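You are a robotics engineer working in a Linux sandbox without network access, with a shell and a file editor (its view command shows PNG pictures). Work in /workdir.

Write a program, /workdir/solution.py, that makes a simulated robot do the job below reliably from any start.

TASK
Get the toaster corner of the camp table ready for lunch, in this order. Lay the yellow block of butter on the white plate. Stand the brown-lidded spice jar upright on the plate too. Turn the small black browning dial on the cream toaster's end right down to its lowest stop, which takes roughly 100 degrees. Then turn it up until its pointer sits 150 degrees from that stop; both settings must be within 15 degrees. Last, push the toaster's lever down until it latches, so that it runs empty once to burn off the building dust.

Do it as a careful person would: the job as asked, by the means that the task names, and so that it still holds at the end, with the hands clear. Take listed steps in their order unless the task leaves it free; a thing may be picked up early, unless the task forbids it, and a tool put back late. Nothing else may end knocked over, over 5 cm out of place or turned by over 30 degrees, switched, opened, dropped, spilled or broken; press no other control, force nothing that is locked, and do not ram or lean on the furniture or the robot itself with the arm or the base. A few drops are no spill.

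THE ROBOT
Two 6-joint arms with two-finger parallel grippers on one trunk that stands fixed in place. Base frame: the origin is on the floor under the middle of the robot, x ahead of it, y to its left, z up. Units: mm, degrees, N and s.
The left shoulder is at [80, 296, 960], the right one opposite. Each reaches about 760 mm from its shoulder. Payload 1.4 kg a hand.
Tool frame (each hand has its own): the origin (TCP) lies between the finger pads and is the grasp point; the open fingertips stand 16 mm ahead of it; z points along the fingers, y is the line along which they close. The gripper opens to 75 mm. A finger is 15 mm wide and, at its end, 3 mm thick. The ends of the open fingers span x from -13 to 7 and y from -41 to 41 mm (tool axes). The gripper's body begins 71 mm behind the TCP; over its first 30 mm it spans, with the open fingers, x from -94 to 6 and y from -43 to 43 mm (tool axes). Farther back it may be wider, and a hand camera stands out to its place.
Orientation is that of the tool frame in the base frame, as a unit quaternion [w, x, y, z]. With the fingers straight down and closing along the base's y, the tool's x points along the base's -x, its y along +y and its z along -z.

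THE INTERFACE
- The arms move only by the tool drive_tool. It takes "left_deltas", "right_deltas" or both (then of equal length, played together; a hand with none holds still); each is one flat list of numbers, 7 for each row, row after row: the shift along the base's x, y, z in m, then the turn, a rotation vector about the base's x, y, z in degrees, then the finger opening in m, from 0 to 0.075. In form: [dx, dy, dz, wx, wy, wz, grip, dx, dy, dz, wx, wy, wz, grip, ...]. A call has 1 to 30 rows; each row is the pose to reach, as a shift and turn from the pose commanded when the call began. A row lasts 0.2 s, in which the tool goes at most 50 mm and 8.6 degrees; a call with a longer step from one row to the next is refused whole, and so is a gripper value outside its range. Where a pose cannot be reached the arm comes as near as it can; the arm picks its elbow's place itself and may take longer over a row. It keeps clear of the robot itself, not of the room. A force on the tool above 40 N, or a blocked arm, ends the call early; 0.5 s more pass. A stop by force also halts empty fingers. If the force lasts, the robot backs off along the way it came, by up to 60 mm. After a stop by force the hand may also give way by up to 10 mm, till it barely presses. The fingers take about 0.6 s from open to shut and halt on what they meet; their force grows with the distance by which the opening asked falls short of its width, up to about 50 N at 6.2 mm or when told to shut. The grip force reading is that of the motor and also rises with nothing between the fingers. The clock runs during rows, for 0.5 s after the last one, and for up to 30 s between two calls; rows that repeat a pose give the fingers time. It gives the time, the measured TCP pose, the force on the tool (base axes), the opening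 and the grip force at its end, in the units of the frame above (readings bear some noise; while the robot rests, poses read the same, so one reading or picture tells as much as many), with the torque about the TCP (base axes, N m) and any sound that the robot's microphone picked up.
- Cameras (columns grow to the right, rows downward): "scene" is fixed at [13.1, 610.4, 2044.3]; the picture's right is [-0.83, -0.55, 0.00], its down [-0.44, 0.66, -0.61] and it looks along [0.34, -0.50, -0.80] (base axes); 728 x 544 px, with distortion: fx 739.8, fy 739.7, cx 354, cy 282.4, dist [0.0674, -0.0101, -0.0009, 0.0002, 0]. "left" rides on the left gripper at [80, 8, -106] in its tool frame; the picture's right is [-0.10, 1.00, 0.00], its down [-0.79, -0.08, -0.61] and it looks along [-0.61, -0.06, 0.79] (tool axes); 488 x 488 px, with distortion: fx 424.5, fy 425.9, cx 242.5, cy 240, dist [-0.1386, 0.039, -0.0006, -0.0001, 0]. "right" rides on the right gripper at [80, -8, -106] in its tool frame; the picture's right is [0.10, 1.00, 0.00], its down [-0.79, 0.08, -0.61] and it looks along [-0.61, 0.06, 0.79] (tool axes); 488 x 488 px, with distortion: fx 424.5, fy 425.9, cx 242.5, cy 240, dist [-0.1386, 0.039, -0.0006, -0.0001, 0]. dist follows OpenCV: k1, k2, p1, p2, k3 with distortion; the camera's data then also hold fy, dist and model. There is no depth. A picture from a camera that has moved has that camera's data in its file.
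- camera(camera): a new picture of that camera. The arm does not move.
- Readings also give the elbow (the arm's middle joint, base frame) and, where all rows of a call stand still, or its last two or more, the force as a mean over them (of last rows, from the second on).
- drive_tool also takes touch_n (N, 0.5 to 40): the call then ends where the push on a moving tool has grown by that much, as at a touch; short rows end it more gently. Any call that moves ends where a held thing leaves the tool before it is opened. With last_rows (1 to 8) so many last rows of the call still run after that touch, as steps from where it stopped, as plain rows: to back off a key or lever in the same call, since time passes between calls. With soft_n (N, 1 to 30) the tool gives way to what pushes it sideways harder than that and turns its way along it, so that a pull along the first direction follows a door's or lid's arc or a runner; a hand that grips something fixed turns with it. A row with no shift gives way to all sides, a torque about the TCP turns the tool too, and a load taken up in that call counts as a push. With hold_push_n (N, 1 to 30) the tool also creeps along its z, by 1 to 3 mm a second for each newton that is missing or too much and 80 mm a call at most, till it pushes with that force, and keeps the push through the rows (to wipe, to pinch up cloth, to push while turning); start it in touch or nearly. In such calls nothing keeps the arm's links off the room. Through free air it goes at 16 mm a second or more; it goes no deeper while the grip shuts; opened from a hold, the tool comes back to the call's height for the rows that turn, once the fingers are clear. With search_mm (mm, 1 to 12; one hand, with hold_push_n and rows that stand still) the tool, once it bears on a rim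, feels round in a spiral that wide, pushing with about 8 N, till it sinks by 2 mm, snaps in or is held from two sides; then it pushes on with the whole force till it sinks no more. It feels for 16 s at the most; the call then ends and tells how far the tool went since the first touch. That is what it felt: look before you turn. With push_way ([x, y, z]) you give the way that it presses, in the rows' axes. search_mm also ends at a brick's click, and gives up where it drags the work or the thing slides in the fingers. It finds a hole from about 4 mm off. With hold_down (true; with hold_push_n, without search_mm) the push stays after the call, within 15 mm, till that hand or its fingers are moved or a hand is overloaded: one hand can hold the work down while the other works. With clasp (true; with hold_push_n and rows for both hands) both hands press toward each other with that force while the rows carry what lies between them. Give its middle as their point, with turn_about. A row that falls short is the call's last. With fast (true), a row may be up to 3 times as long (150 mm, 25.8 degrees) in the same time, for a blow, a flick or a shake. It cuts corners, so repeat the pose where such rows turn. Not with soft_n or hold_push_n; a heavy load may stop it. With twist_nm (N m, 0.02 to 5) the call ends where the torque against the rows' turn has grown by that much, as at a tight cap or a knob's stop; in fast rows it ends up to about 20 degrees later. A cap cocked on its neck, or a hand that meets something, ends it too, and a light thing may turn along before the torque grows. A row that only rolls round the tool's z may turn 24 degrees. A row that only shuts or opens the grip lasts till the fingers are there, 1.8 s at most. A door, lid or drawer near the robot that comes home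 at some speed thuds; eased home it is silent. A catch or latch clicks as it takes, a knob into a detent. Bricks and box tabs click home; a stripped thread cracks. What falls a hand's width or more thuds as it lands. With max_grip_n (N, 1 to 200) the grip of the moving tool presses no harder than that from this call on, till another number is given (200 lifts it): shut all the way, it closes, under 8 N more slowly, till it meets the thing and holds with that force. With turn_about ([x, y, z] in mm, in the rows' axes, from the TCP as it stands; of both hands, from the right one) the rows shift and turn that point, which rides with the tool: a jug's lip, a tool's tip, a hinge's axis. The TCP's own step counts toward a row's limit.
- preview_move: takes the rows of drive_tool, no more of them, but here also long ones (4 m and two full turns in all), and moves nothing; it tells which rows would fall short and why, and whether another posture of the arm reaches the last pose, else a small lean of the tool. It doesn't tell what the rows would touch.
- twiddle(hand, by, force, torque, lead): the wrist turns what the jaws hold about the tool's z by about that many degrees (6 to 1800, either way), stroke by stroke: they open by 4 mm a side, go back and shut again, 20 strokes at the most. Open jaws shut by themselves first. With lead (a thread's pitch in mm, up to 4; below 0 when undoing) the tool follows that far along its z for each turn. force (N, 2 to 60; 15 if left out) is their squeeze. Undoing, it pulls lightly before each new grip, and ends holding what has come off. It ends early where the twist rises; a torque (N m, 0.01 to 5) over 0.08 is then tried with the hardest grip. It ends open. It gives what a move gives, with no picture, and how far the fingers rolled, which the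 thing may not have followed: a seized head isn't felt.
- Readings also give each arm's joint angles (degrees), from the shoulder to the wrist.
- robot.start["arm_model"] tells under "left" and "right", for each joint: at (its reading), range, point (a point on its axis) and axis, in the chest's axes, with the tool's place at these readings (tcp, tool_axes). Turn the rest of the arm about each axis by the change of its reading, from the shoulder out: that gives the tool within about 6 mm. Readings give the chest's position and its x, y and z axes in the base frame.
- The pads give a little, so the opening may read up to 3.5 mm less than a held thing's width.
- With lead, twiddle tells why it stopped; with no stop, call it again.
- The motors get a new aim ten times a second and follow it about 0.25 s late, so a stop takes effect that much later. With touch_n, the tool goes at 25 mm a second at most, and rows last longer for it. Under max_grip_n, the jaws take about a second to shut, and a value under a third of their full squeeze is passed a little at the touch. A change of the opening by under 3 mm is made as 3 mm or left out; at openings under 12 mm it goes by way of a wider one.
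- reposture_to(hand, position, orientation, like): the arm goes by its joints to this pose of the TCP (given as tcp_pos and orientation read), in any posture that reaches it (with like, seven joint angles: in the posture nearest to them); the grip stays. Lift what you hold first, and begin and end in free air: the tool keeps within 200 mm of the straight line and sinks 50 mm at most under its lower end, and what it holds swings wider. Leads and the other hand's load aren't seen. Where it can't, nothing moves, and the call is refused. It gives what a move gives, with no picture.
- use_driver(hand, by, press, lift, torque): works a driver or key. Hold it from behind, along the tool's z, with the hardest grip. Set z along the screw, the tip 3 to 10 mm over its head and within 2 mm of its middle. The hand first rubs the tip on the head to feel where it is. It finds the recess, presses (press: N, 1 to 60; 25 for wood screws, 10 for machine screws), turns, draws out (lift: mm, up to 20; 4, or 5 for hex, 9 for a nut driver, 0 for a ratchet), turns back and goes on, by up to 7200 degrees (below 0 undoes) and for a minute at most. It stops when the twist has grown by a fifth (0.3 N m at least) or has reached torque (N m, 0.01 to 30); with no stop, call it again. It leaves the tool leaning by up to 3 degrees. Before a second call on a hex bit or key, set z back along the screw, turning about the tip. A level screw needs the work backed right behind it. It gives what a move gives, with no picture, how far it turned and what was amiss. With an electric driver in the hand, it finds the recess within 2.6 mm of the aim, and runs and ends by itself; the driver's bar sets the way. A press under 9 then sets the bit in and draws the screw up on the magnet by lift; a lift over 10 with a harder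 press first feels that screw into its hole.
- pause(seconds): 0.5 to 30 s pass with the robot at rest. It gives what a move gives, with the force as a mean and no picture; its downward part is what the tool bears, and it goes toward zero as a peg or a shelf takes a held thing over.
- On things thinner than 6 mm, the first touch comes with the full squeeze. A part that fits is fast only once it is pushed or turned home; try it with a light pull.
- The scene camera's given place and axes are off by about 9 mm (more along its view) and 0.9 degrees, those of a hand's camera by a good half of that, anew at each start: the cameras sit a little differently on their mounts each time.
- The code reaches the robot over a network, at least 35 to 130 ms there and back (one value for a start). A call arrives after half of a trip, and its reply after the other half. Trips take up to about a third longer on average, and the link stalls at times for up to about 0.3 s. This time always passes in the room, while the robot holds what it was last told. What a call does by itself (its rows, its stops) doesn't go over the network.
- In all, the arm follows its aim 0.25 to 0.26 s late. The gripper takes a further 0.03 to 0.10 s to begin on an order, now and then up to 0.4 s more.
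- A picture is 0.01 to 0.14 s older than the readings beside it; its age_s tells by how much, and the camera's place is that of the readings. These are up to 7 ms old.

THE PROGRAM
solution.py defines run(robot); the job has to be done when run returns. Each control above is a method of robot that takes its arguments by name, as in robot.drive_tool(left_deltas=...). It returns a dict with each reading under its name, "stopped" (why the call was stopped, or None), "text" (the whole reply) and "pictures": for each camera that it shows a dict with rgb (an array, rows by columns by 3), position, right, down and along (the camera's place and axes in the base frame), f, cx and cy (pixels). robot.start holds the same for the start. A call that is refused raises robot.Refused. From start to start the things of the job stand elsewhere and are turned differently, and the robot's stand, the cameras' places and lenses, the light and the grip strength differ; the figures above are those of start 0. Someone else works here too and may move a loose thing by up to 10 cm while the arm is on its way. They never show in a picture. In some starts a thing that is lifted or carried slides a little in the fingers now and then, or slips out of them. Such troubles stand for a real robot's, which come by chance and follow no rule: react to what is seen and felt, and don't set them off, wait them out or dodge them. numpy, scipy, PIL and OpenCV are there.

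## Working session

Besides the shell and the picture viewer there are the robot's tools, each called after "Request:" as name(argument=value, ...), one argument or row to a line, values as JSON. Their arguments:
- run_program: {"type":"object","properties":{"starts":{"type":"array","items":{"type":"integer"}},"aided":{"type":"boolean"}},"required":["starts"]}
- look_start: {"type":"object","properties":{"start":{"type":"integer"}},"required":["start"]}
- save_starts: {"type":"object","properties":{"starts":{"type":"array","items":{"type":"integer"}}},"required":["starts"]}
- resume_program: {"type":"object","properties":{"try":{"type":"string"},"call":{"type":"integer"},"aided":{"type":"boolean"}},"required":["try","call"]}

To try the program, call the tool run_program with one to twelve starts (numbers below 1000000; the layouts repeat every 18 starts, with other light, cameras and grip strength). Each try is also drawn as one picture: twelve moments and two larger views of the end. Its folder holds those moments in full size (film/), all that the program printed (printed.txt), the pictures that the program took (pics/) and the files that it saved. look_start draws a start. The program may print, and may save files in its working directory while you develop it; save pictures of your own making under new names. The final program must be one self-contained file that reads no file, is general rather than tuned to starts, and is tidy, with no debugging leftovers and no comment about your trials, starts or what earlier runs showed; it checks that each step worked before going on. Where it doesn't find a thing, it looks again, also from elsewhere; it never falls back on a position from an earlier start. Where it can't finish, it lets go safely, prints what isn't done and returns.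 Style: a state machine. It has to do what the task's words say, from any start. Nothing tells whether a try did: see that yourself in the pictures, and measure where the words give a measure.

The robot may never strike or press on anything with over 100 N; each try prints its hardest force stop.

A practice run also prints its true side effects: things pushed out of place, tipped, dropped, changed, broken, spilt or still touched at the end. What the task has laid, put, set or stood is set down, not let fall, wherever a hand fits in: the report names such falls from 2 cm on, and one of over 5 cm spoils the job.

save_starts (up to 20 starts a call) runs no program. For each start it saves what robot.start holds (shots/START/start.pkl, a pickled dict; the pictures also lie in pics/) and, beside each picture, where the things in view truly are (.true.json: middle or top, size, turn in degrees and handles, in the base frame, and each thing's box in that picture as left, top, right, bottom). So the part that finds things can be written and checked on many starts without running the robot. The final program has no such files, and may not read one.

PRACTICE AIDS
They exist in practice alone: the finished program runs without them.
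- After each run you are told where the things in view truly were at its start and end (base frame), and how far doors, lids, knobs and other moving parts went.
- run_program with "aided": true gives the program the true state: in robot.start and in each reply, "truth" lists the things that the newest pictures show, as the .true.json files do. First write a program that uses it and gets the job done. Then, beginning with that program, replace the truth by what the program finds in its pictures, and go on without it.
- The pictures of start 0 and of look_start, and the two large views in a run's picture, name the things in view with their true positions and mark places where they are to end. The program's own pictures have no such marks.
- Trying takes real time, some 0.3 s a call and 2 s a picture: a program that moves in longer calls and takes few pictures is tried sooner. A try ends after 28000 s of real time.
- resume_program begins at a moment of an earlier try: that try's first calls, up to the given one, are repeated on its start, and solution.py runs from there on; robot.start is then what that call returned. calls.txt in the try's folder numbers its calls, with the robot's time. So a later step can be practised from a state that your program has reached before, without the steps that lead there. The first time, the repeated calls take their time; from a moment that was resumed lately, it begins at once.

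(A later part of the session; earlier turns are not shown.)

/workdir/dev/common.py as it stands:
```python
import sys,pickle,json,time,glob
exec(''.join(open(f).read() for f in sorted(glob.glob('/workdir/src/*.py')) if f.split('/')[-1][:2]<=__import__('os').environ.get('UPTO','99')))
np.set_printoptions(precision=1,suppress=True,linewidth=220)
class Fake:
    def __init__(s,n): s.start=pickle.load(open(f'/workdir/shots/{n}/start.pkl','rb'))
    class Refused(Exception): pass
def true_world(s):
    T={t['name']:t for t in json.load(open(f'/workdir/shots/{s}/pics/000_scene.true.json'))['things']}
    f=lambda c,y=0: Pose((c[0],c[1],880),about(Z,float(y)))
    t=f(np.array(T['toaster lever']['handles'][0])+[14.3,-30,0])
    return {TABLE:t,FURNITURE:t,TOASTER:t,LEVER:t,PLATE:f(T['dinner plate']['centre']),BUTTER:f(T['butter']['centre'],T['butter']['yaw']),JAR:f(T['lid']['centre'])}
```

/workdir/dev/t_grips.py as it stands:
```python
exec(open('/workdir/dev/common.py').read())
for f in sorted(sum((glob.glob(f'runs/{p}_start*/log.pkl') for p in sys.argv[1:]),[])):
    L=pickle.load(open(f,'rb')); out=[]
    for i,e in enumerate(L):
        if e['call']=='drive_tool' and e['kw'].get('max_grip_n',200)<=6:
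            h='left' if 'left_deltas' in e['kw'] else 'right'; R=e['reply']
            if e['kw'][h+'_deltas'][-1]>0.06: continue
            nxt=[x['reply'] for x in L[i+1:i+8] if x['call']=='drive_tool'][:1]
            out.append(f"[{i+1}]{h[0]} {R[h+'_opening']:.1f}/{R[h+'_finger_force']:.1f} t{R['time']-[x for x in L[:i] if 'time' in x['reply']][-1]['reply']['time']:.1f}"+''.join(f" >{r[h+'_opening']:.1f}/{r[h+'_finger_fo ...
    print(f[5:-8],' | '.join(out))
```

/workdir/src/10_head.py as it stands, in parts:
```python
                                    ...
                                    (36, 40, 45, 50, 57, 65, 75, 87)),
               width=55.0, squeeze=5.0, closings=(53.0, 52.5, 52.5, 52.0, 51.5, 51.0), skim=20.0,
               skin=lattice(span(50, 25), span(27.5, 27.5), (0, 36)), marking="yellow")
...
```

View /tmp/o.png

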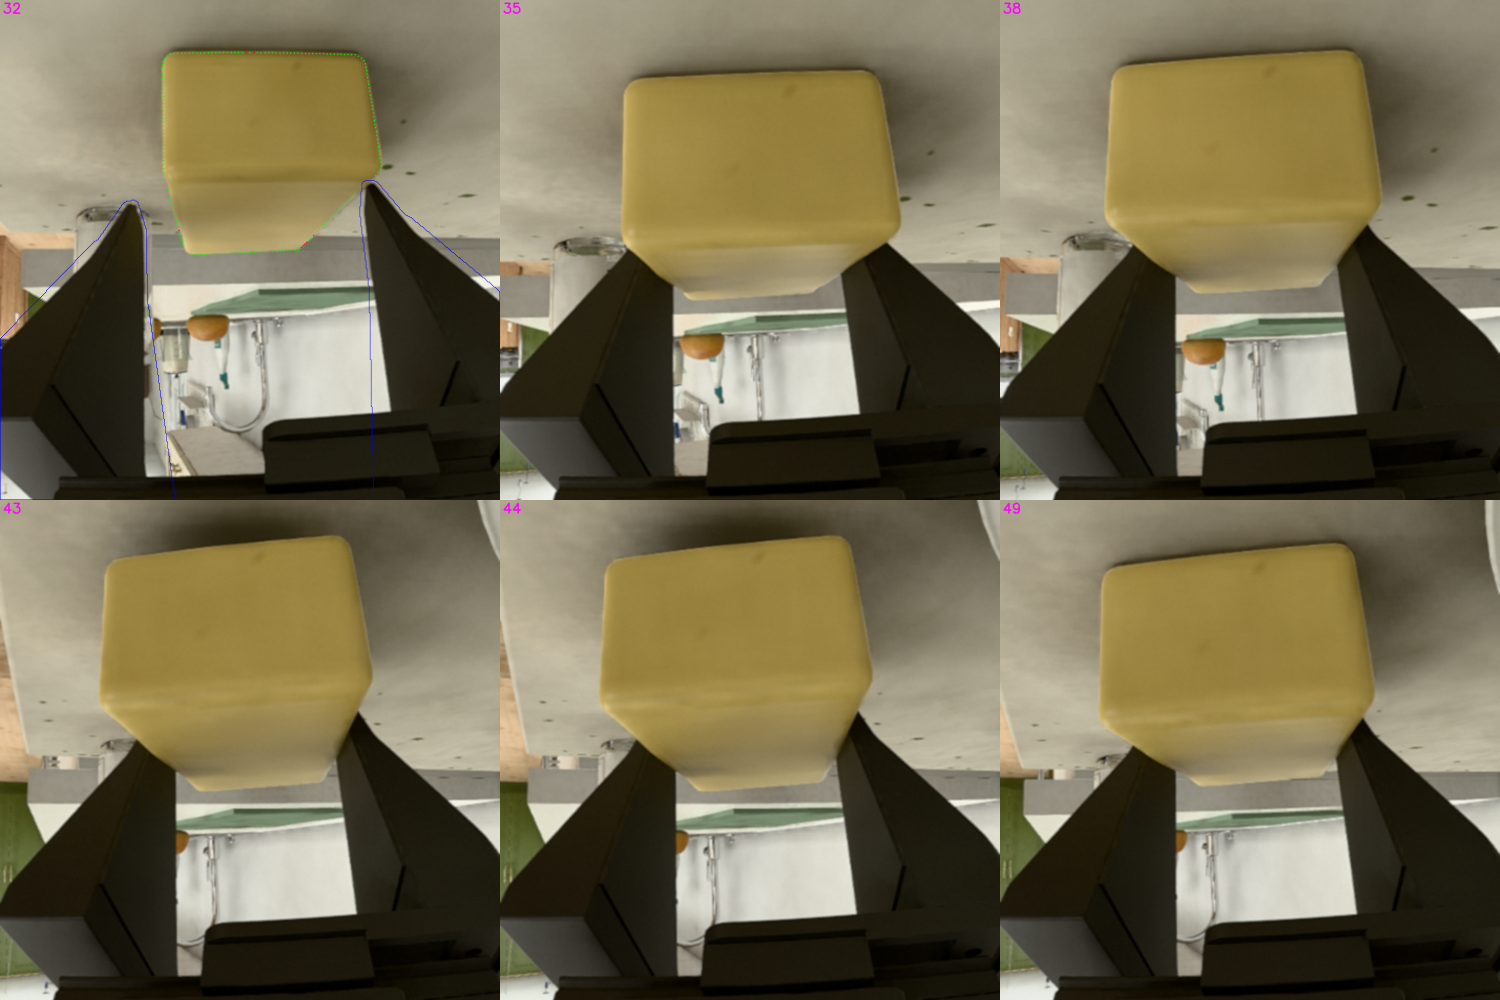

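```bash
cd /workdir && sed -i 's/width=55.0, squeeze=5.0,/width=55.0, squeeze=6.0,/' src/10_head.py && dev/build.sh dev/rec.py
```

```text
(no output)
```

Request:
run_program(
  starts=[1012,1013,1014,1015,1016,1017,1018,1019,1020,1021,1022,1023],
)

```text
start 1012: the program ran to its end; ended at 304 s after 162 calls; force stops 0; side effects: none; picture: runs/044_start1012/film.png
truly, at the start (base frame, mm): butter middle [439.0, -37.0, 898.0], turned -13.0 degrees; dinner plate middle [512.0, 184.0, 892.0], turned 93.0 degrees; spice jar middle [543.0, -68.0, 930.0], turned -31.0 degrees; toaster browning dial middle [662.0, 20.0, 918.0], turned to 100.0 degrees (shut 0.0, open 250.0); toaster lever middle [771.0, 50.0, 1006.0], slid to -0.0 (shut 0.0, open 76.0); microwave power dial middle [380.0, 426.0, 1074.0], turned to 180.0 degrees (shut 0.0, open 180.0); lid middle [543.0, -68.0, 974.0], turned -31.0 degrees; microwave door middle [408.0, 656.0, 1021.0], turned to 0.0 degrees (shut 0.0, open 100.0); toaster cancel button middle [665.0, 80.0, 918.0], slid to -0.0 (shut 0.0, open 2.0); green hand towel middle [689.0, -472.0, 913.0], its own corners [[818.0, -299.0, 913.0], [576.0, -296.0, 913.0], [567.0, -637.0, 913.0], [810.0, -640.0, 913.0]], 100% lying open
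truly, at the end (base frame, mm): butter middle [518.0, 208.0, 904.0], turned -8.0 degrees; dinner plate middle [512.0, 184.0, 892.0], turned 93.0 degrees; spice jar middle [513.0, 149.0, 936.0], turned -30.0 degrees; toaster browning dial middle [660.0, 17.0, 918.0], turned to 150.5 degrees (shut 0.0, open 250.0); toaster lever middle [769.0, 48.0, 931.0], slid to 75.4 (shut 0.0, open 76.0); microwave timer dial middle [380.0, 426.0, 977.0], turned to 0.0 degrees (shut 0.0, open 300.0); microwave power dial middle [380.0, 426.0, 1074.0], turned to 180.0 degrees (shut 0.0, open 180.0); lid middle [513.0, 149.0, 981.0], turned -30.0 degrees; microwave door middle [408.0, 656.0, 1021.0], turned to 0.0 degrees (shut 0.0, open 100.0)
truly, parts that move: toaster browning dial turns from 0 (shut) to 250 (open) degrees: 100 at the start, 0 to 150.6 on the way, 150.5 at the end; toaster lever slides from 0 (shut) to 76 (open) mm: -0 at the start, -0 to 75.4 on the way, 75.4 at the end; microwave power dial turns from 0 (shut) to 180 (open) degrees: 180 at the start, 180 to 180 on the way, 180 at the end; microwave door turns from 0 (shut) to 100 (open) degrees: 0 at the start, 0 to 0 on the way, 0 at the end; toaster cancel button slides from 0 (shut) to 2 (open) mm: -0 at the start, -0 to -0 on the way, -0 at the end; microwave timer dial turns from 0 (shut) to 300 (open) degrees: 0 at the start, 0 to 0 on the way, 0 at the end
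done: butter laid on the plate
done: spice jar stood on the plate
done: dial turned down to its stop
done: dial turned up by 150 degrees
done: lever latched

start 1013: the program ran to its end; ended at 328 s after 169 calls; force stops 0; side effects: none; picture: runs/044_start1013/film.png
truly, at the start (base frame, mm): butter middle [435.0, -113.0, 898.0], turned -56.0 degrees; dinner plate middle [466.0, 120.0, 892.0], turned 90.0 degrees; spice jar middle [400.0, -242.0, 930.0], turned -9.0 degrees; toaster browning dial middle [612.0, -80.0, 918.0], turned to 100.0 degrees (shut 0.0, open 250.0); toaster lever middle [721.0, -50.0, 1006.0], slid to -0.0 (shut 0.0, open 76.0); microwave power dial middle [330.0, 327.0, 1074.0], turned to 180.0 degrees (shut 0.0, open 180.0); slice of bread middle [538.0, 332.0, 1157.0]; lid middle [400.0, -242.0, 974.0], turned -9.0 degrees; slice of bread middle [537.0, 472.0, 1157.0]; microwave door middle [358.0, 556.0, 1021.0], turned to 0.0 degrees (shut 0.0, open 100.0); green hand towel middle [639.0, -572.0, 913.0], its own corners [[768.0, -399.0, 913.0], [526.0, -396.0, 913.0], [517.0, -737.0, 913.0], [760.0, -740.0, 913.0]], 100% lying open
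truly, at the end (base frame, mm): butter middle [478.0, 144.0, 904.0], turned -20.0 degrees; dinner plate middle [466.0, 120.0, 892.0], turned 90.0 degrees; spice jar middle [452.0, 78.0, 936.0], turned -11.0 degrees; toaster browning dial middle [611.0, -80.0, 918.0], turned to 150.2 degrees (shut 0.0, open 250.0); toaster lever middle [721.0, -50.0, 931.0], slid to 75.4 (shut 0.0, open 76.0); microwave door middle [358.0, 556.0, 1021.0], turned to 0.0 degrees (shut 0.0, open 100.0); lid middle [452.0, 78.0, 981.0], turned -11.0 degrees; slice of bread middle [538.0, 332.0, 1157.0]
truly, parts that move: toaster browning dial turns from 0 (shut) to 250 (open) degrees: 100 at the start, 0 to 150.2 on the way, 150.2 at the end; toaster lever slides from 0 (shut) to 76 (open) mm: -0 at the start, -0 to 75.4 on the way, 75.4 at the end; microwave power dial turns from 0 (shut) to 180 (open) degrees: 180 at the start, 180 to 180 on the way, 180 at the end; microwave door turns from 0 (shut) to 100 (open) degrees: 0 at the start, 0 to 0 on the way, 0 at the end; toaster cancel button slides from 0 (shut) to 2 (open) mm: -0 at the start, -0 to -0 on the way, -0 at the end
done: butter laid on the plate
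done: spice jar stood on the plate
done: dial turned down to its stop
done: dial turned up by 150 degrees
done: lever latched

start 1014: the program ran to its end; ended at 502 s after 212 calls; force stops 0; side effects: none; picture: runs/044_start1014/film.png
truly, at the start (base frame, mm): butter middle [493.0, -107.0, 898.0], turned 67.0 degrees; dinner plate middle [473.0, 115.0, 892.0], turned -3.0 degrees; spice jar middle [518.0, -208.0, 930.0], turned 145.0 degrees; toaster browning dial middle [662.0, -30.0, 918.0], turned to 100.0 degrees (shut 0.0, open 250.0); toaster lever middle [771.0, 0.0, 1006.0], slid to -0.0 (shut 0.0, open 76.0); lid middle [518.0, -208.0, 974.0], turned 145.0 degrees; toaster cancel button middle [665.0, 30.0, 918.0], slid to -0.0 (shut 0.0, open 2.0); green hand towel middle [689.0, -522.0, 913.0], its own corners [[818.0, -349.0, 913.0], [576.0, -346.0, 913.0], [567.0, -687.0, 913.0], [810.0, -690.0, 913.0]], 100% lying open
truly, at the end (base frame, mm): butter middle [526.0, -89.0, 898.0], turned 48.0 degrees; dinner plate middle [473.0, 115.0, 892.0], turned -3.0 degrees; spice jar middle [518.0, -208.0, 930.0], turned 145.0 degrees; toaster browning dial middle [662.0, -30.0, 918.0], turned to 100.0 degrees (shut 0.0, open 250.0); toaster lever middle [771.0, 0.0, 1006.0], slid to -0.0 (shut 0.0, open 76.0); lid middle [518.0, -208.0, 974.0], turned 145.0 degrees
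truly, parts that move: toaster browning dial turns from 0 (shut) to 250 (open) degrees: 100 at the start, 100 to 100 on the way, 100 at the end; toaster lever slides from 0 (shut) to 76 (open) mm: -0 at the start, -0 to -0 on the way, -0 at the end; toaster cancel button slides from 0 (shut) to 2 (open) mm: -0 at the start, -0 to -0 on the way, -0 at the end; microwave power dial turns from 0 (shut) to 180 (open) degrees: 180 at the start, 180 to 180 on the way, 180 at the end; microwave door turns from 0 (shut) to 100 (open) degrees: 0 at the start, 0 to 0 on the way, 0 at the end; microwave timer dial turns from 0 (shut) to 300 (open) degrees: 0 at the start, 0 to 0 on the way, 0 at the end
PICK: the butter is not in sight where it was
PICK: the right arm was stopped: stopped in row 10 (right hand): the held thing left the tool; the commanded pose is now the measured one
PICK: the butter has slipped out of the fingers
CARRY: the butter has slipped out of the fingers
PICK: the butter is not gripped: the fingers are 74 mm apart
PICK: the butter is not gripped: the fingers are 75 mm apart
PICK: the butter is not gripped: the fingers are 75 mm apart
not done: butter laid on the plate; spice jar stood on the plate; dial turned down to its stop; dial turned up by 150 degrees; lever latched

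start 1015: the program ran to its end; ended at 376 s after 198 calls; force stops 0; side effects: none; picture: runs/044_start1015/film.png
truly, at the start (base frame, mm): butter middle [557.0, -110.0, 898.0], turned 168.0 degrees; dinner plate middle [568.0, 109.0, 892.0], turned 92.0 degrees; spice jar middle [596.0, -247.0, 930.0], turned 19.0 degrees; toaster browning dial middle [712.0, -80.0, 918.0], turned to 100.0 degrees (shut 0.0, open 250.0); toaster lever middle [821.0, -50.0, 1006.0], slid to -0.0 (shut 0.0, open 76.0); microwave power dial middle [430.0, 327.0, 1074.0], turned to 180.0 degrees (shut 0.0, open 180.0); lid middle [596.0, -247.0, 974.0], turned 19.0 degrees; microwave door middle [458.0, 556.0, 1021.0], turned to 0.0 degrees (shut 0.0, open 100.0); slice of bread middle [638.0, 329.0, 1157.0]
truly, at the end (base frame, mm): butter middle [550.0, 123.0, 904.0], turned -140.0 degrees; dinner plate middle [568.0, 109.0, 892.0], turned 92.0 degrees; spice jar middle [589.0, 69.0, 936.0], turned 48.0 degrees; toaster browning dial middle [712.0, -80.0, 918.0], turned to 150.1 degrees (shut 0.0, open 250.0); toaster lever middle [821.0, -50.0, 931.0], slid to 75.4 (shut 0.0, open 76.0); microwave timer dial middle [430.0, 327.0, 977.0], turned to 0.0 degrees (shut 0.0, open 300.0); microwave power dial middle [430.0, 327.0, 1074.0], turned to 180.0 degrees (shut 0.0, open 180.0); microwave door middle [458.0, 556.0, 1021.0], turned to 0.0 degrees (shut 0.0, open 100.0)
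truly, parts that move: toaster browning dial turns from 0 (shut) to 250 (open) degrees: 100 at the start, 0 to 153.8 on the way, 150.1 at the end; toaster lever slides from 0 (shut) to 76 (open) mm: -0 at the start, -0 to 75.4 on the way, 75.4 at the end; microwave power dial turns from 0 (shut) to 180 (open) degrees: 180 at the start, 180 to 180 on the way, 180 at the end; microwave door turns from 0 (shut) to 100 (open) degrees: 0 at the start, 0 to 0 on the way, 0 at the end; microwave timer dial turns from 0 (shut) to 300 (open) degrees: 0 at the start, 0 to 0 on the way, 0 at the end; toaster cancel button slides from 0 (shut) to 2 (open) mm: -0 at the start, -0 to -0 on the way, -0 at the end
done: butter laid on the plate
done: spice jar stood on the plate
done: dial turned down to its stop
done: dial turned up by 150 degrees
done: lever latched

start 1016: the program ran to its end; ended at 325 s after 179 calls; force stops 0; side effects: none; picture: runs/044_start1016/film.png
truly, at the start (base frame, mm): butter middle [472.0, 0.0, 898.0], turned -153.0 degrees; dinner plate middle [510.0, 230.0, 892.0], turned 180.0 degrees; spice jar middle [449.0, -130.0, 930.0], turned 89.0 degrees; toaster browning dial middle [662.0, 20.0, 918.0], turned to 100.0 degrees (shut 0.0, open 250.0); toaster lever middle [771.0, 50.0, 1006.0], slid to -0.0 (shut 0.0, open 76.0); lid middle [449.0, -130.0, 974.0], turned 89.0 degrees; microwave power dial middle [380.0, 426.0, 1074.0], turned to 180.0 degrees (shut 0.0, open 180.0); microwave door middle [408.0, 656.0, 1021.0], turned to 0.0 degrees (shut 0.0, open 100.0); green hand towel middle [689.0, -472.0, 913.0], its own corners [[818.0, -299.0, 913.0], [576.0, -296.0, 913.0], [567.0, -637.0, 913.0], [810.0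, -640.0, 913.0]], 100% lying open; toaster cancel button middle [665.0, 80.0, 918.0], slid to -0.0 (shut 0.0, open 2.0)
truly, at the end (base frame, mm): butter middle [500.0, 254.0, 904.0], turned -161.0 degrees; dinner plate middle [510.0, 230.0, 892.0], turned 180.0 degrees; spice jar middle [525.0, 184.0, 936.0], turned 87.0 degrees; toaster browning dial middle [661.0, 19.0, 918.0], turned to 150.3 degrees (shut 0.0, open 250.0); toaster lever middle [771.0, 50.0, 931.0], slid to 75.4 (shut 0.0, open 76.0); microwave timer dial middle [380.0, 426.0, 977.0], turned to 0.0 degrees (shut 0.0, open 300.0); microwave power dial middle [380.0, 426.0, 1074.0], turned to 180.0 degrees (shut 0.0, open 180.0); lid middle [525.0, 184.0, 981.0], turned 87.0 degrees; microwave door middle [408.0, 656.0, 1021.0], turned to 0.0 degrees (shut 0.0, open 100.0)
truly, parts that move: toaster browning dial turns from 0 (shut) to 250 (open) degrees: 100 at the start, -0 to 150.4 on the way, 150.3 at the end; toaster lever slides from 0 (shut) to 76 (open) mm: -0 at the start, -0 to 75.4 on the way, 75.4 at the end; microwave power dial turns from 0 (shut) to 180 (open) degrees: 180 at the start, 180 to 180 on the way, 180 at the end; microwave door turns from 0 (shut) to 100 (open) degrees: 0 at the start, 0 to 0 on the way, 0 at the end; toaster cancel button slides from 0 (shut) to 2 (open) mm: -0 at the start, -0 to -0 on the way, -0 at the end; microwave timer dial turns from 0 (shut) to 300 (open) degrees: 0 at the start, 0 to 0 on the way, 0 at the end
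done: butter laid on the plate
done: spice jar stood on the plate
done: dial turned down to its stop
done: dial turned up by 150 degrees
done: lever latched

start 1017: the program ran to its end; ended at 340 s after 178 calls; force stops 1, the hardest at 40 N; side effects: none; picture: runs/044_start1017/film.png
truly, at the start (base frame, mm): butter middle [366.0, -152.0, 898.0], turned 36.0 degrees; dinner plate middle [460.0, 130.0, 892.0], turned 180.0 degrees; spice jar middle [482.0, -211.0, 930.0], turned -28.0 degrees; toaster browning dial middle [612.0, -80.0, 918.0], turned to 100.0 degrees (shut 0.0, open 250.0); toaster lever middle [721.0, -50.0, 1006.0], slid to -0.0 (shut 0.0, open 76.0); microwave power dial middle [330.0, 327.0, 1074.0], turned to 180.0 degrees (shut 0.0, open 180.0); microwave timer dial middle [330.0, 327.0, 977.0], turned to 0.0 degrees (shut 0.0, open 300.0); slice of bread middle [431.0, 431.0, 1157.0]; microwave door middle [358.0, 556.0, 1021.0], turned to 0.0 degrees (shut 0.0, open 100.0); slice of bread middle [431.0, 571.0, 1157.0]; lid middle [482.0, -211.0, 974.0], turned -28.0 degrees; green hand towel middle [639.0, -572.0, 913.0], its own corners [[768.0, -399.0, 913.0], [526.0, -396.0, 913.0], [517.0, -737.0, 913.0], [760.0, -740.0, 913.0]], 100% lying open
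truly, at the end (base frame, mm): butter middle [449.0, 155.0, 904.0], turned 40.0 degrees; dinner plate middle [460.0, 130.0, 892.0], turned -180.0 degrees; spice jar middle [492.0, 91.0, 936.0], turned 23.0 degrees; toaster browning dial middle [611.0, -79.0, 918.0], turned to 149.9 degrees (shut 0.0, open 250.0); toaster lever middle [721.0, -50.0, 931.0], slid to 75.4 (shut 0.0, open 76.0); microwave timer dial middle [330.0, 327.0, 977.0], turned to 0.0 degrees (shut 0.0, open 300.0); microwave power dial middle [330.0, 327.0, 1074.0], turned to 180.0 degrees (shut 0.0, open 180.0); microwave door middle [358.0, 556.0, 1021.0], turned to 0.0 degrees (shut 0.0, open 100.0); slice of bread middle [431.0, 431.0, 1157.0]; lid middle [492.0, 91.0, 981.0], turned 23.0 degrees; slice of bread middle [431.0, 571.0, 1157.0]
truly, parts that move: toaster browning dial turns from 0 (shut) to 250 (open) degrees: 100 at the start, -0 to 152.1 on the way, 149.9 at the end; toaster lever slides from 0 (shut) to 76 (open) mm: -0 at the start, -0 to 75.4 on the way, 75.4 at the end; microwave power dial turns from 0 (shut) to 180 (open) degrees: 180 at the start, 180 to 180 on the way, 180 at the end; microwave timer dial turns from 0 (shut) to 300 (open) degrees: 0 at the start, 0 to 0 on the way, 0 at the end; microwave door turns from 0 (shut) to 100 (open) degrees: 0 at the start, 0 to 0 on the way, 0 at the end; toaster cancel button slides from 0 (shut) to 2 (open) mm: -0 at the start, -0 to -0 on the way, -0 at the end
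PICK: the butter is 21 mm from where it was
done: butter laid on the plate
done: spice jar stood on the plate
done: dial turned down to its stop
done: dial turned up by 150 degrees
PRESS_LEVER: the right arm was stopped: stopped in row 16 (right hand): the force on the tool passed its limit at 40 N (the readings are from after the stop); the commanded pose is now the measured one
done: lever latched

start 1018: the program ran to its end; ended at 316 s after 159 calls; force stops 0; side effects: none; picture: runs/044_start1018/film.png
truly, at the start (base frame, mm): butter middle [446.0, -58.0, 898.0], turned -14.0 degrees; dinner plate middle [472.0, 143.0, 892.0], turned 2.0 degrees; spice jar middle [547.0, -208.0, 930.0], turned -108.0 degrees; toaster browning dial middle [662.0, -30.0, 918.0], turned to 100.0 degrees (shut 0.0, open 250.0); toaster lever middle [771.0, 0.0, 1006.0], slid to -0.0 (shut 0.0, open 76.0); microwave power dial middle [380.0, 377.0, 1074.0], turned to 180.0 degrees (shut 0.0, open 180.0); lid middle [547.0, -208.0, 974.0], turned -108.0 degrees; microwave door middle [408.0, 606.0, 1021.0], turned to 0.0 degrees (shut 0.0, open 100.0); toaster cancel button middle [665.0, 30.0, 918.0], slid to -0.0 (shut 0.0, open 2.0); slice of bread middle [588.0, 414.0, 1157.0]; green hand towel middle [689.0, -522.0, 913.0], its own corners [[818.0, -349.0, 913.0], [576.0, -346.0, 913.0], [567.0, -687.0, 913.0], [810.0, -690.0, 913.0]], 100% lying open
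truly, at the end (base frame, mm): butter middle [478.0, 176.0, 904.0], turned -10.0 degrees; dinner plate middle [472.0, 143.0, 892.0], turned 2.0 degrees; spice jar middle [454.0, 107.0, 936.0], turned -106.0 degrees; toaster browning dial middle [661.0, -29.0, 918.0], turned to 150.2 degrees (shut 0.0, open 250.0); toaster lever middle [771.0, 0.0, 931.0], slid to 75.4 (shut 0.0, open 76.0); microwave timer dial middle [380.0, 377.0, 977.0], turned to 0.0 degrees (shut 0.0, open 300.0); microwave power dial middle [380.0, 377.0, 1074.0], turned to 180.0 degrees (shut 0.0, open 180.0); lid middle [454.0, 107.0, 981.0], turned -106.0 degrees; microwave door middle [408.0, 606.0, 1021.0], turned to 0.0 degrees (shut 0.0, open 100.0)
truly, parts that move: toaster browning dial turns from 0 (shut) to 250 (open) degrees: 100 at the start, 0 to 150.2 on the way, 150.2 at the end; toaster lever slides from 0 (shut) to 76 (open) mm: -0 at the start, -0 to 75.4 on the way, 75.4 at the end; microwave power dial turns from 0 (shut) to 180 (open) degrees: 180 at the start, 180 to 180 on the way, 180 at the end; microwave door turns from 0 (shut) to 100 (open) degrees: 0 at the start, 0 to 0 on the way, 0 at the end; toaster cancel button slides from 0 (shut) to 2 (open) mm: -0 at the start, -0 to -0 on the way, -0 at the end; microwave timer dial turns from 0 (shut) to 300 (open) degrees: 0 at the start, 0 to 0 on the way, 0 at the end
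done: butter laid on the plate
done: spice jar stood on the plate
done: dial turned down to its stop
done: dial turned up by 150 degrees
done: lever latched

start 1019: the program ran to its end; ended at 461 s after 255 calls; force stops 1, the hardest at 40 N; side effects: none; picture: runs/044_start1019/film.png
truly, at the start (base frame, mm): butter middle [538.0, -125.0, 898.0], turned -29.0 degrees; dinner plate middle [495.0, 162.0, 892.0], turned 91.0 degrees; spice jar middle [438.0, -139.0, 930.0], turned -136.0 degrees; toaster browning dial middle [662.0, 20.0, 918.0], turned to 100.0 degrees (shut 0.0, open 250.0); toaster lever middle [771.0, 50.0, 1006.0], slid to -0.0 (shut 0.0, open 76.0); lid middle [438.0, -139.0, 974.0], turned -136.0 degrees; microwave power dial middle [380.0, 426.0, 1074.0], turned to 180.0 degrees (shut 0.0, open 180.0); green hand towel middle [689.0, -472.0, 913.0], its own corners [[818.0, -299.0, 913.0], [576.0, -296.0, 913.0], [567.0, -637.0, 913.0], [810.0, -640.0, 913.0]], 100% lying open; toaster cancel button middle [665.0, 80.0, 918.0], slid to -0.0 (shut 0.0, open 2.0)
truly, at the end (base frame, mm): butter middle [505.0, 183.0, 904.0], turned -19.0 degrees; dinner plate middle [495.0, 162.0, 892.0], turned 91.0 degrees; spice jar middle [484.0, 129.0, 936.0], turned -136.0 degrees; toaster browning dial middle [661.0, 22.0, 918.0], turned to 149.9 degrees (shut 0.0, open 250.0); toaster lever middle [771.0, 51.0, 931.0], slid to 75.4 (shut 0.0, open 76.0); microwave power dial middle [380.0, 426.0, 1074.0], turned to 180.0 degrees (shut 0.0, open 180.0); lid middle [484.0, 129.0, 981.0], turned -136.0 degrees
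truly, parts that move: toaster browning dial turns from 0 (shut) to 250 (open) degrees: 100 at the start, -0 to 149.9 on the way, 149.9 at the end; toaster lever slides from 0 (shut) to 76 (open) mm: -0 at the start, -0 to 75.4 on the way, 75.4 at the end; microwave power dial turns from 0 (shut) to 180 (open) degrees: 180 at the start, 180 to 180 on the way, 180 at the end; toaster cancel button slides from 0 (shut) to 2 (open) mm: -0 at the start, -0 to -0 on the way, -0 at the end
done: butter laid on the plate
done: spice jar stood on the plate
done: dial turned down to its stop
done: dial turned up by 150 degrees
PRESS_LEVER: the left arm was stopped: stopped in row 16 (left hand): the force on the tool passed its limit at 40 N (the readings are from after the stop); the commanded pose is now the measured one
done: lever latched

start 1020: the program ran to its end; ended at 347 s after 173 calls; force stops 0; side effects: none; picture: runs/044_start1020/film.png
truly, at the start (base frame, mm): butter middle [460.0, 10.0, 898.0], turned -78.0 degrees; dinner plate middle [560.0, 230.0, 892.0], turned 180.0 degrees; spice jar middle [490.0, -148.0, 930.0], turned -65.0 degrees; toaster browning dial middle [712.0, 20.0, 918.0], turned to 100.0 degrees (shut 0.0, open 250.0); toaster lever middle [821.0, 50.0, 1006.0], slid to -0.0 (shut 0.0, open 76.0); microwave timer dial middle [430.0, 426.0, 977.0], turned to 0.0 degrees (shut 0.0, open 300.0); lid middle [490.0, -148.0, 974.0], turned -65.0 degrees; microwave power dial middle [430.0, 426.0, 1074.0], turned to 180.0 degrees (shut 0.0, open 180.0); microwave door middle [458.0, 656.0, 1021.0], turned to 0.0 degrees (shut 0.0, open 100.0)
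truly, at the end (base frame, mm): butter middle [571.0, 259.0, 904.0], turned -20.0 degrees; dinner plate middle [560.0, 230.0, 892.0], turned -180.0 degrees; spice jar middle [556.0, 192.0, 936.0], turned -18.0 degrees; toaster browning dial middle [712.0, 21.0, 918.0], turned to 150.5 degrees (shut 0.0, open 250.0); toaster lever middle [821.0, 50.0, 931.0], slid to 75.4 (shut 0.0, open 76.0); microwave timer dial middle [430.0, 426.0, 977.0], turned to 0.0 degrees (shut 0.0, open 300.0); microwave power dial middle [430.0, 426.0, 1074.0], turned to 180.0 degrees (shut 0.0, open 180.0); lid middle [556.0, 192.0, 981.0], turned -18.0 degrees
truly, parts that move: toaster browning dial turns from 0 (shut) to 250 (open) degrees: 100 at the start, 0 to 150.6 on the way, 150.5 at the end; toaster lever slides from 0 (shut) to 76 (open) mm: -0 at the start, -0 to 75.4 on the way, 75.4 at the end; microwave timer dial turns from 0 (shut) to 300 (open) degrees: 0 at the start, 0 to 0 on the way, 0 at the end; microwave power dial turns from 0 (shut) to 180 (open) degrees: 180 at the start, 180 to 180 on the way, 180 at the end; microwave door turns from 0 (shut) to 100 (open) degrees: 0 at the start, 0 to 0 on the way, 0 at the end; toaster cancel button slides from 0 (shut) to 2 (open) mm: -0 at the start, -0 to -0 on the way, -0 at the end
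done: butter laid on the plate
done: spice jar stood on the plate
done: dial turned down to its stop
done: dial turned up by 150 degrees
done: lever latched

start 1021: the program ran to its end; ended at 331 s after 175 calls; force stops 0; side effects: none; picture: runs/044_start1021/film.png
truly, at the start (base frame, mm): butter middle [456.0, 5.0, 898.0], turned 122.0 degrees; dinner plate middle [524.0, 221.0, 892.0], turned -2.0 degrees; spice jar middle [583.0, -8.0, 930.0], turned -129.0 degrees; toaster browning dial middle [712.0, 20.0, 918.0], turned to 100.0 degrees (shut 0.0, open 250.0); toaster lever middle [821.0, 50.0, 1006.0], slid to -0.0 (shut 0.0, open 76.0); microwave timer dial middle [430.0, 426.0, 977.0], turned to 0.0 degrees (shut 0.0, open 300.0); microwave power dial middle [430.0, 426.0, 1074.0], turned to 180.0 degrees (shut 0.0, open 180.0); microwave door middle [458.0, 656.0, 1021.0], turned to 0.0 degrees (shut 0.0, open 100.0); lid middle [583.0, -8.0, 974.0], turned -129.0 degrees; slice of bread middle [567.0, 531.0, 1157.0]
truly, at the end (base frame, mm): butter middle [532.0, 244.0, 904.0], turned 170.0 degrees; dinner plate middle [524.0, 221.0, 892.0], turned -2.0 degrees; spice jar middle [531.0, 178.0, 936.0], turned -101.0 degrees; toaster browning dial middle [711.0, 20.0, 918.0], turned to 150.4 degrees (shut 0.0, open 250.0); toaster lever middle [821.0, 50.0, 931.0], slid to 75.4 (shut 0.0, open 76.0); microwave timer dial middle [430.0, 426.0, 977.0], turned to 0.0 degrees (shut 0.0, open 300.0); microwave power dial middle [430.0, 426.0, 1074.0], turned to 180.0 degrees (shut 0.0, open 180.0); lid middle [531.0, 178.0, 981.0], turned -101.0 degrees
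truly, parts that move: toaster browning dial turns from 0 (shut) to 250 (open) degrees: 100 at the start, 0 to 150.5 on the way, 150.4 at the end; toaster lever slides from 0 (shut) to 76 (open) mm: -0 at the start, -0 to 75.4 on the way, 75.4 at the end; microwave timer dial turns from 0 (shut) to 300 (open) degrees: 0 at the start, 0 to 0 on the way, 0 at the end; microwave power dial turns from 0 (shut) to 180 (open) degrees: 180 at the start, 180 to 180 on the way, 180 at the end; microwave door turns from 0 (shut) to 100 (open) degrees: 0 at the start, 0 to 0 on the way, 0 at the end; toaster cancel button slides from 0 (shut) to 2 (open) mm: -0 at the start, -0 to -0 on the way, -0 at the end
done: butter laid on the plate
done: spice jar stood on the plate
done: dial turned down to its stop
done: dial turned up by 150 degrees
done: lever latched

start 1022: the program ran to its end; ended at 347 s after 180 calls; force stops 0; side effects: none; picture: runs/044_start1022/film.png
truly, at the start (base frame, mm): butter middle [466.0, 12.0, 898.0], turned -13.0 degrees; dinner plate middle [426.0, 234.0, 892.0], turned -175.0 degrees; spice jar middle [478.0, -73.0, 930.0], turned 155.0 degrees; toaster browning dial middle [612.0, 20.0, 918.0], turned to 100.0 degrees (shut 0.0, open 250.0); toaster lever middle [721.0, 50.0, 1006.0], slid to -0.0 (shut 0.0, open 76.0); microwave power dial middle [330.0, 426.0, 1074.0], turned to 180.0 degrees (shut 0.0, open 180.0); microwave timer dial middle [330.0, 426.0, 977.0], turned to 0.0 degrees (shut 0.0, open 300.0); microwave door middle [358.0, 656.0, 1021.0], turned to 0.0 degrees (shut 0.0, open 100.0); toaster cancel button middle [615.0, 80.0, 918.0], slid to -0.0 (shut 0.0, open 2.0); slice of bread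 middle [608.0, 531.0, 1157.0]; lid middle [478.0, -73.0, 974.0], turned 155.0 degrees; green hand towel middle [639.0, -472.0, 913.0], its own corners [[768.0, -299.0, 913.0], [526.0, -296.0, 913.0], [517.0, -637.0, 913.0], [760.0, -640.0, 913.0]], 100% lying open
truly, at the end (base frame, mm): butter middle [435.0, 262.0, 904.0], turned -10.0 degrees; dinner plate middle [426.0, 234.0, 892.0], turned -175.0 degrees; spice jar middle [420.0, 192.0, 936.0], turned 155.0 degrees; toaster browning dial middle [611.0, 21.0, 918.0], turned to 150.0 degrees (shut 0.0, open 250.0); toaster lever middle [721.0, 50.0, 931.0], slid to 75.4 (shut 0.0, open 76.0); microwave timer dial middle [330.0, 426.0, 977.0], turned to 0.0 degrees (shut 0.0, open 300.0); microwave power dial middle [330.0, 426.0, 1074.0], turned to 180.0 degrees (shut 0.0, open 180.0); lid middle [420.0, 192.0, 981.0], turned 155.0 degrees; microwave door middle [358.0, 656.0, 1021.0], turned to 0.0 degrees (shut 0.0, open 100.0)
truly, parts that move: toaster browning dial turns from 0 (shut) to 250 (open) degrees: 100 at the start, 0 to 150 on the way, 150 at the end; toaster lever slides from 0 (shut) to 76 (open) mm: -0 at the start, -0 to 75.4 on the way, 75.4 at the end; microwave power dial turns from 0 (shut) to 180 (open) degrees: 180 at the start, 180 to 180 on the way, 180 at the end; microwave timer dial turns from 0 (shut) to 300 (open) degrees: 0 at the start, 0 to 0 on the way, 0 at the end; microwave door turns from 0 (shut) to 100 (open) degrees: 0 at the start, 0 to 0 on the way, 0 at the end; toaster cancel button slides from 0 (shut) to 2 (open) mm: -0 at the start, -0 to -0 on the way, -0 at the end
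PICK: the left arm was stopped: stopped in row 4 (left hand): the held thing left the tool; the commanded pose is now the measured one
done: butter laid on the plate
done: spice jar stood on the plate
done: dial turned down to its stop
done: dial turned up by 150 degrees
done: lever latched

start 1023: the program ran to its end; ended at 335 s after 172 calls; force stops 0; side effects: none; picture: runs/044_start1023/film.png
truly, at the start (base frame, mm): butter middle [399.0, -98.0, 898.0], turned -81.0 degrees; dinner plate middle [510.0, 130.0, 892.0], turned 180.0 degrees; spice jar middle [533.0, -110.0, 930.0], turned -68.0 degrees; toaster browning dial middle [662.0, -80.0, 918.0], turned to 100.0 degrees (shut 0.0, open 250.0); toaster lever middle [771.0, -50.0, 1006.0], slid to -0.0 (shut 0.0, open 76.0); microwave door middle [408.0, 556.0, 1021.0], turned to 0.0 degrees (shut 0.0, open 100.0); microwave power dial middle [380.0, 327.0, 1074.0], turned to 180.0 degrees (shut 0.0, open 180.0); microwave timer dial middle [380.0, 327.0, 977.0], turned to 0.0 degrees (shut 0.0, open 300.0); lid middle [533.0, -110.0, 974.0], turned -68.0 degrees; slice of bread middle [533.0, 431.0, 1157.0]; slice of bread middle [533.0, 571.0, 1157.0]; microwave turntable middle [573.0, 548.0, 928.0], turned to 0.0 degrees (shut 0.0, open 90.0)
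truly, at the end (base frame, mm): butter middle [516.0, 153.0, 904.0], turned -20.0 degrees; dinner plate middle [510.0, 130.0, 892.0], turned 180.0 degrees; spice jar middle [492.0, 85.0, 936.0], turned -68.0 degrees; toaster browning dial middle [662.0, -79.0, 918.0], turned to 150.1 degrees (shut 0.0, open 250.0); toaster lever middle [771.0, -49.0, 931.0], slid to 75.4 (shut 0.0, open 76.0); microwave timer dial middle [380.0, 327.0, 977.0], turned to 0.0 degrees (shut 0.0, open 300.0); microwave power dial middle [380.0, 327.0, 1074.0], turned to 180.0 degrees (shut 0.0, open 180.0); microwave door middle [408.0, 556.0, 1021.0], turned to 0.0 degrees (shut 0.0, open 100.0); lid middle [492.0, 85.0, 981.0], turned -68.0 degrees; slice of bread middle [533.0, 431.0, 1157.0]
truly, parts that move: toaster browning dial turns from 0 (shut) to 250 (open) degrees: 100 at the start, -0 to 151.5 on the way, 150.1 at the end; toaster lever slides from 0 (shut) to 76 (open) mm: -0 at the start, -0 to 75.4 on the way, 75.4 at the end; microwave door turns from 0 (shut) to 100 (open) degrees: 0 at the start, 0 to 0 on the way, 0 at the end; microwave power dial turns from 0 (shut) to 180 (open) degrees: 180 at the start, 180 to 180 on the way, 180 at the end; microwave timer dial turns from 0 (shut) to 300 (open) degrees: 0 at the start, 0 to 0 on the way, 0 at the end; microwave turntable turns from 0 (shut) to 90 (open) degrees: 0 at the start, 0 to 0 on the way, 0 at the end; toaster cancel button slides from 0 (shut) to 2 (open) mm: -0 at the start, -0 to -0 on the way, -0 at the end
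done: butter laid on the plate
done: spice jar stood on the plate
done: dial turned down to its stop
done: dial turned up by 150 degrees
done: lever latched
```

```bash
cd /workdir && python3 dev/t_grips.py 044 | cut -c1-1500; grep -n "==\|TROUBLE in pick\|TROUBLE in carry\|locate yellow\|correct" runs/044_start1014/notes.txt | cut -c1-170 | head -70
```

```text
044_start1012 [25]l 52.1/5.7 t3.2 >52.1/5.6
044_start1013 [26]l 52.8/4.7 t3.4 >52.8/4.2
044_start1014 [25]r 52.6/6.3 t3.4 >52.6/5.9 | [67]r 55.0/4.6 t3.4 >53.4/0.0 | [89]r 52.3/3.6 t3.6 >51.9/0.7 | [111]r 52.3/4.3 t3.2 >51.5/1.1 | [136]r 53.4/0.2 t3.2 >74.5/0.1 | [138]r 52.6/0.1 t3.4 >74.5/0.0 | [140]r 52.6/0.0 t3.4 >74.5/0.0 | [142]r 52.6/0.1 t3.4 >74.5/0.1 | [144]r 52.6/0.1 t3.4 >74.5/0.0 | [146]r 52.6/0.5 t3.8 >74.5/0.1 | [166]r 53.4/0.0 t3.4 >74.5/0.1 | [168]r 52.6/0.0 t3.5 >74.5/0.1 | [170]r 52.6/0.0 t3.4 >74.5/0.1 | [172]r 52.6/0.1 t3.4 >74.5/0.0 | [174]r 52.6/0.0 t3.4 >74.5/0.0 | [176]r 51.1/2.2 t3.7 >74.9/0.0 | [197]r 53.8/0.0 t3.4 >74.9/0.0 | [199]r 53.8/0.0 t3.4 >74.9/0.1 | [201]r 53.0/0.0 t3.4 >74.9/0.1 | [203]r 53.0/0.0 t3.4 >74.9/0.0 | [205]r 53.0/0.0 t3.9 >74.9/0.1 | [207]r 51.1/1.7 t3.5 >74.9/0.1
044_start1015 [23]r 52.6/5.6 t3.3 >52.4/4.8 | [55]l 52.7/4.1 t3.4 >52.6/4.1
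044_start1016 [28]l 52.5/4.7 t3.3 >52.5/5.4
044_start1017 [33]r 52.2/5.1 t3.3 >52.2/5.3
044_start1018 [25]l 52.5/4.5 t3.8 >52.5/4.6
044_start1019 [33]r 52.4/5.0 t3.8 >52.4/4.7 | [66]l 52.4/3.6 t3.3 >52.4/4.2
044_start1020 [27]l 52.6/5.5 t3.2 >52.6/5.9
044_start1021 [25]l 52.2/5.0 t3.4 >52.2/5.8
044_start1022 [26]l 52.8/7.4 t2.5 >74.9/0.1 | [40]l 52.1/5.0 t3.4 >52.1/4.6
044_start1023 [25]l 52.1/4.9 t3.3 >52.1/5.1
1:[0] == PARK
4:[2] == ORIENT
11:[7]   correct right by [-12.1 -34.   -6.9  -0.3  -1.7  -3. ] error [-12.1 -34.   -6.9  -0.3  -1.7  -3. ]
16:[12]   correct left by [ 1.2  1.9 -6.3 -0.8 -1.4 -0.4] error [-10.9 -32.1  -6.3  -0.8  -1.4  -0.4]
19:[15] == SURVEY
22:[16]   locate yellow 1 (array([ 482.4, -137.6,  883.6]), 67.3, [0.9, 0.98])
24:[17] == CHOOSE
25:[17] == PICK butter right 19 goal [ 435.5 -148.9  880. ]
27:[20]   locate yellow 1 (array([ 488. , -133.1,  870. ]), 67.1, [0.88, 0.86])
28:[20]   correct right by [ 0.5 -2.8 12.2 -2.9  3.   0.3] error [-11.6 -36.8   5.3  -3.2   1.3  -2.8]
31:[23]   locate yellow 1 (array([ 483.2, -140.3,  882.5]), 68.0, [1.0, 0.75])
32:[23]   correct right by [-0.6 -0.7 -2.6  0.3 -0.3 -0.7] error [-12.2 -37.5   2.7  -3.    1.   -3.5]
38:[30] == CARRY
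45:[36] == SET_DOWN
53:[44] == PARK
55:[46] == SURVEY
58:[47]   locate yellow 1 (array([ 435.5, -144.9,  882.8]), 60.0, [1.0, 0.99])
60:[48] == CHOOSE
61:[48] == PICK butter right 18 goal [451.5 108.9 886. ]
63:[51]   locate yellow 1 None
64:[51] TROUBLE in pick the butter is not in sight where it was
65:[51] == RECOVER
68:[53] == PARK
70:[55] == SURVEY
73:[56]   locate yellow 1 (array([ 535.8, -132.9,  881.7]), 59.5, [0.92, 0.98])
75:[57] == CHOOSE
76:[57] == PICK butter right 7 goal [444.1 102.7 886. ]
78:[60]   locate yellow 1 (array([ 537.6, -137.5,  879.5]), 58.8, [1.0, 0.92])
79:[60]   correct right by [-0.7  0.7 -0.1  1.5  0.3  0.7] error [-12.9 -36.8   2.5  -1.5   1.3  -2.8]
82:[63]   locate yellow 1 (array([ 536.4, -134.4,  880.9]), 59.7, [1.0, 0.87])
83:[63]   correct right by [ 0.1 -0.6 -1.   0.6  0.4 -0.1] error [-12.8 -37.4   1.6  -0.9   1.7  -2.9]
89:[70] TROUBLE in pick the right arm was stopped: stopped in row 10 (right hand): the held thing left the tool; the commanded pose is now the measured one
90:[70] == RECOVER
93:[72] == PARK
95:[74] == SURVEY
98:[75]   locate yellow 1 (array([ 531.5, -143.3,  871.6]), 50.2, [0.93, 0.91])
99:[75] == INSPECT
103:[79] == PARK
107:[81] == CHOOSE
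108:[81] == PICK butter right 19 goal [526.  -99.8 880. ]
110:[84]   locate yellow 1 (array([ 533.4, -132.2,  872.1]), 49.6, [0.79, 0.77])
111:[84]   correct right by [-2.6  1.   9.1 -2.8  0.6  0.6] error [-15.4 -36.5  10.7  -3.7   2.3  -2.4]
114:[87]   locate yellow 1 (array([ 529.5, -134.3,  883.7]), 49.6, [1.0, 0.76])
115:[87]   correct right by [ 0.8 -1.9 -3.6  0.4  0.9  0.7] error [-14.6 -38.4   7.1  -3.3   3.2  -1.7]
119:[92] TROUBLE in pick the butter has slipped out of the fingers
120:[92] == RECOVER
123:[94] == PARK
125:[96] == SURVEY
128:[97]   locate yellow 1 (array([ 528.6, -142.3,  872.4]), 39.4, [0.93, 0.88])
129:[97] == INSPECT
133:[101] == PARK
137:[103] == CHOOSE
138:[103] == PICK butter right 11 goal [447.6 106.2 886. ]
140:[106]   locate yellow 1 (array([ 525.9, -133.1,  878.2]), 39.1, [1.0, 0.65])
141:[106]   correct right by [ 3.1 -3.6  1.9  0.8  1.4  0.3] error [-11.5 -41.9   9.   -2.4   4.6  -1.4]
144:[109]   locate yellow 1 (array([ 528.5, -136.2,  883.4]), 40.4, [1.0, 0.64])
145:[109]   correct right by [-3.   1.1 -3.7 -0.  -1.2 -1.1] error [-14.5 -40.8   5.3  -2.5   3.4  -2.5]
151:[116] == CARRY
153:[117] TROUBLE in carry the butter has slipped out of the fingers
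154:[117] TROUBLE in carry the butter has slipped out of the fingers
155:[117] == RECOVER
158:[119] == PARK
160:[121] == SURVEY
163:[122]   locate yellow 1 (array([ 517.5, -130. ,  870.9]), 48.2, [0.99, 0.94])
164:[122] == INSPECT
168:[126] == PARK
172:[128] == CHOOSE
173:[128] == PICK butter right 13 goal [441.3  98.7 886. ]
175:[131]   locate yellow 1 (array([ 514.6, -121.4,  876.5]), 49.3, [0.92, 0.92])
176:[131]   correct right by [ 0.3  1.8  4.1 -1.2 -0.  -1.1] error [-14.2 -39.1   9.4  -3.7   3.4  -3.6]
```

```bash
cd /workdir && sed -n 82,92p runs/044_start1014/notes.txt | cut -c1-230; sed -n 115,119p runs/044_start1014/notes.txt | cut -c1-230;  sed -n 145,153p runs/044_start1014/notes.txt | cut -c1-230; COLS=4 python3 dev/overlay.py runs/044_start1014 /tmp/o.png 26 63 68 87 90 109 112 116
```

```text
[63]   locate yellow 1 (array([ 536.4, -134.4,  880.9]), 59.7, [1.0, 0.87])
[63]   correct right by [ 0.1 -0.6 -1.   0.6  0.4 -0.1] error [-12.8 -37.4   1.6  -0.9   1.7  -2.9]
[64]  r t140 n3 at [ 533. -136.  902.] off [-3.5 -1.4 -2.7 -0.2  0.7 -0. ] dq [ 1.3  3.9 -0.7 -3.4  1.3  1.1] strain [ 0.1 -0.  -0.2  0.   0.3  0.2] F [-5. -1.  0.] gap 74.5 0.1
[65]  r t141 n1 at [ 539. -134.  907.] off [ 2.7  0.8  2.3  0.  -0.4 -0.2] dq [ 0.  -0.2  0.  -0.9  0.1  0.1] strain [ 0.1 -0.2  0.6 -0.1  0.1  0. ] F [ 0. -0. -1.] gap 74.5 0.1
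[66]  r t142 n1 at [ 536. -136.  906.] off [-0.4 -1.9  0.6 -0.1  0.1 -0.1] dq [-0.1  0.2 -0.   0.7 -0.3 -0.2] strain [ 0.2 -0.   0.5 -0.3  0.1  0.2] F [4. 2. 2.] gap 74.5 0.1
[67]  r t145 n8 at [ 535. -136.  905.] off [-1.   0.5 -0.9 -0.2  0.1  0.1] dq [0. 0. 0. 0. 0. 0.] strain [ 0.1 -0.1  0.4 -0.4 -0.1  0.2] F [-0.  0.  1.] gap 55.0 4.6
[70] TROUBLE in follow the right arm was stopped: stopped in row 10 (right hand): the held thing left the tool; the commanded pose is now the measured one
[70] TROUBLE in pick the right arm was stopped: stopped in row 10 (right hand): the held thing left the tool; the commanded pose is now the measured one
[70] == RECOVER
[71]  r t150 n2 at [ 531. -138.  915.] off [-0.3 -0.1  0.2 -0.   0.1  0. ] dq [0. 0. 0. 0. 0. 0.] strain [-0.  -0.   0.1 -0.2 -0.   0. ] F [-4. -1. -2.] gap 74.9 0.0
[72]  r t152 n11 at [ 507. -168.  989.] off [ 1.2  0.3 -0.4 -0.2  0.   0.1] dq [-2.7 -8.2 -3.7 12.7 -1.3 -2.5] strain [-0.  -0.5  0.7 -0.3 -0.1  0.1] F [6. 2. 1.] gap 74.9 0.0
[87]   correct right by [ 0.8 -1.9 -3.6  0.4  0.9  0.7] error [-14.6 -38.4   7.1  -3.3   3.2  -1.7]
[88]  r t200 n3 at [ 531. -135.  908.] off [ 1.4  0.3  2.6  0.2 -0.7 -0.2] dq [ 1.1  2.8  0.8 -4.7  1.5  1.3] strain [ 0.   0.1 -0.2  0.3 -0.  -0. ] F [1. 0. 2.] gap 74.9 0.1
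[89]  r t204 n8 at [ 531. -135.  906.] off [ 0.   0.8 -2.  -0.  -0.   0.1] dq [0. 0. 0. 0. 0. 0.] strain [-0.1 -0.  -0.4  0.7 -0.1  0. ] F [1. 1. 2.] gap 52.3 3.6
[92]  r t207 n11 at [ 528. -136.  923.] off [-2.6 -1.7 -2.7 -0.4  0.9 -0.2] dq [ 0.  -0.4 -3.9  4.3  0.   0. ] strain [-0.  -0.3 -0.3 -0.1 -0.2 -0.1] F [-2. -1. -3.] gap 51.9 0.7
[92] TROUBLE in pick the butter has slipped out of the fingers
[109]   correct right by [-3.   1.1 -3.7 -0.  -1.2 -1.1] error [-14.5 -40.8   5.3  -2.5   3.4  -2.5]
[110]  r t254 n3 at [ 527. -136.  906.] off [-0.  -0.6  0.8  0.  -0.   0.1] dq [ 0.5  5.9 -4.6  0.1 -0.7 -0.3] strain [ 0.1  0.3 -0.3  0.2  0.1  0. ] F [-8. -4. -1.] gap 74.9 0.1
[111]  r t257 n8 at [ 528. -135.  905.] off [ 1.   1.5 -0.4 -0.1  0.2  0.1] dq [0. 0. 0. 0. 0. 0.] strain [-0.  -0.3  0.6 -0.3  0.1  0.1] F [-5. -2. -1.] gap 52.3 4.3
[114]  r t260 n11 at [ 523. -135.  918.] off [-4.1 -0.7 -7.4 -0.3  1.5  0.2] dq [ 0.  -0.8 -3.3  4.1  0.   0. ] strain [-0.  -0.8  0.3 -1.   0.3  0.1] F [-1. -0. -3.] gap 51.5 1.1
[115]   locate bright 1 (array([465.1,  86.3, 882.9]), 2.7, [0.73, 0.91])
[115]   locate brown 1 None
[116] == CARRY
[117]  r t262 n2 at [ 519. -120.  927.] off [ 2.2 -4.6 -0.1 -0.4 -0.5 -0.5] dq [ 2.7 -0.4 -1.2  0.5  1.8  3.1] strain [ 0.4 -0.5 -0.3 -0.5 -0.3  0.3] F [-1. -1. -4.] gap 51.5 0.9
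[117] TROUBLE in carry the butter has slipped out of the fingers
```

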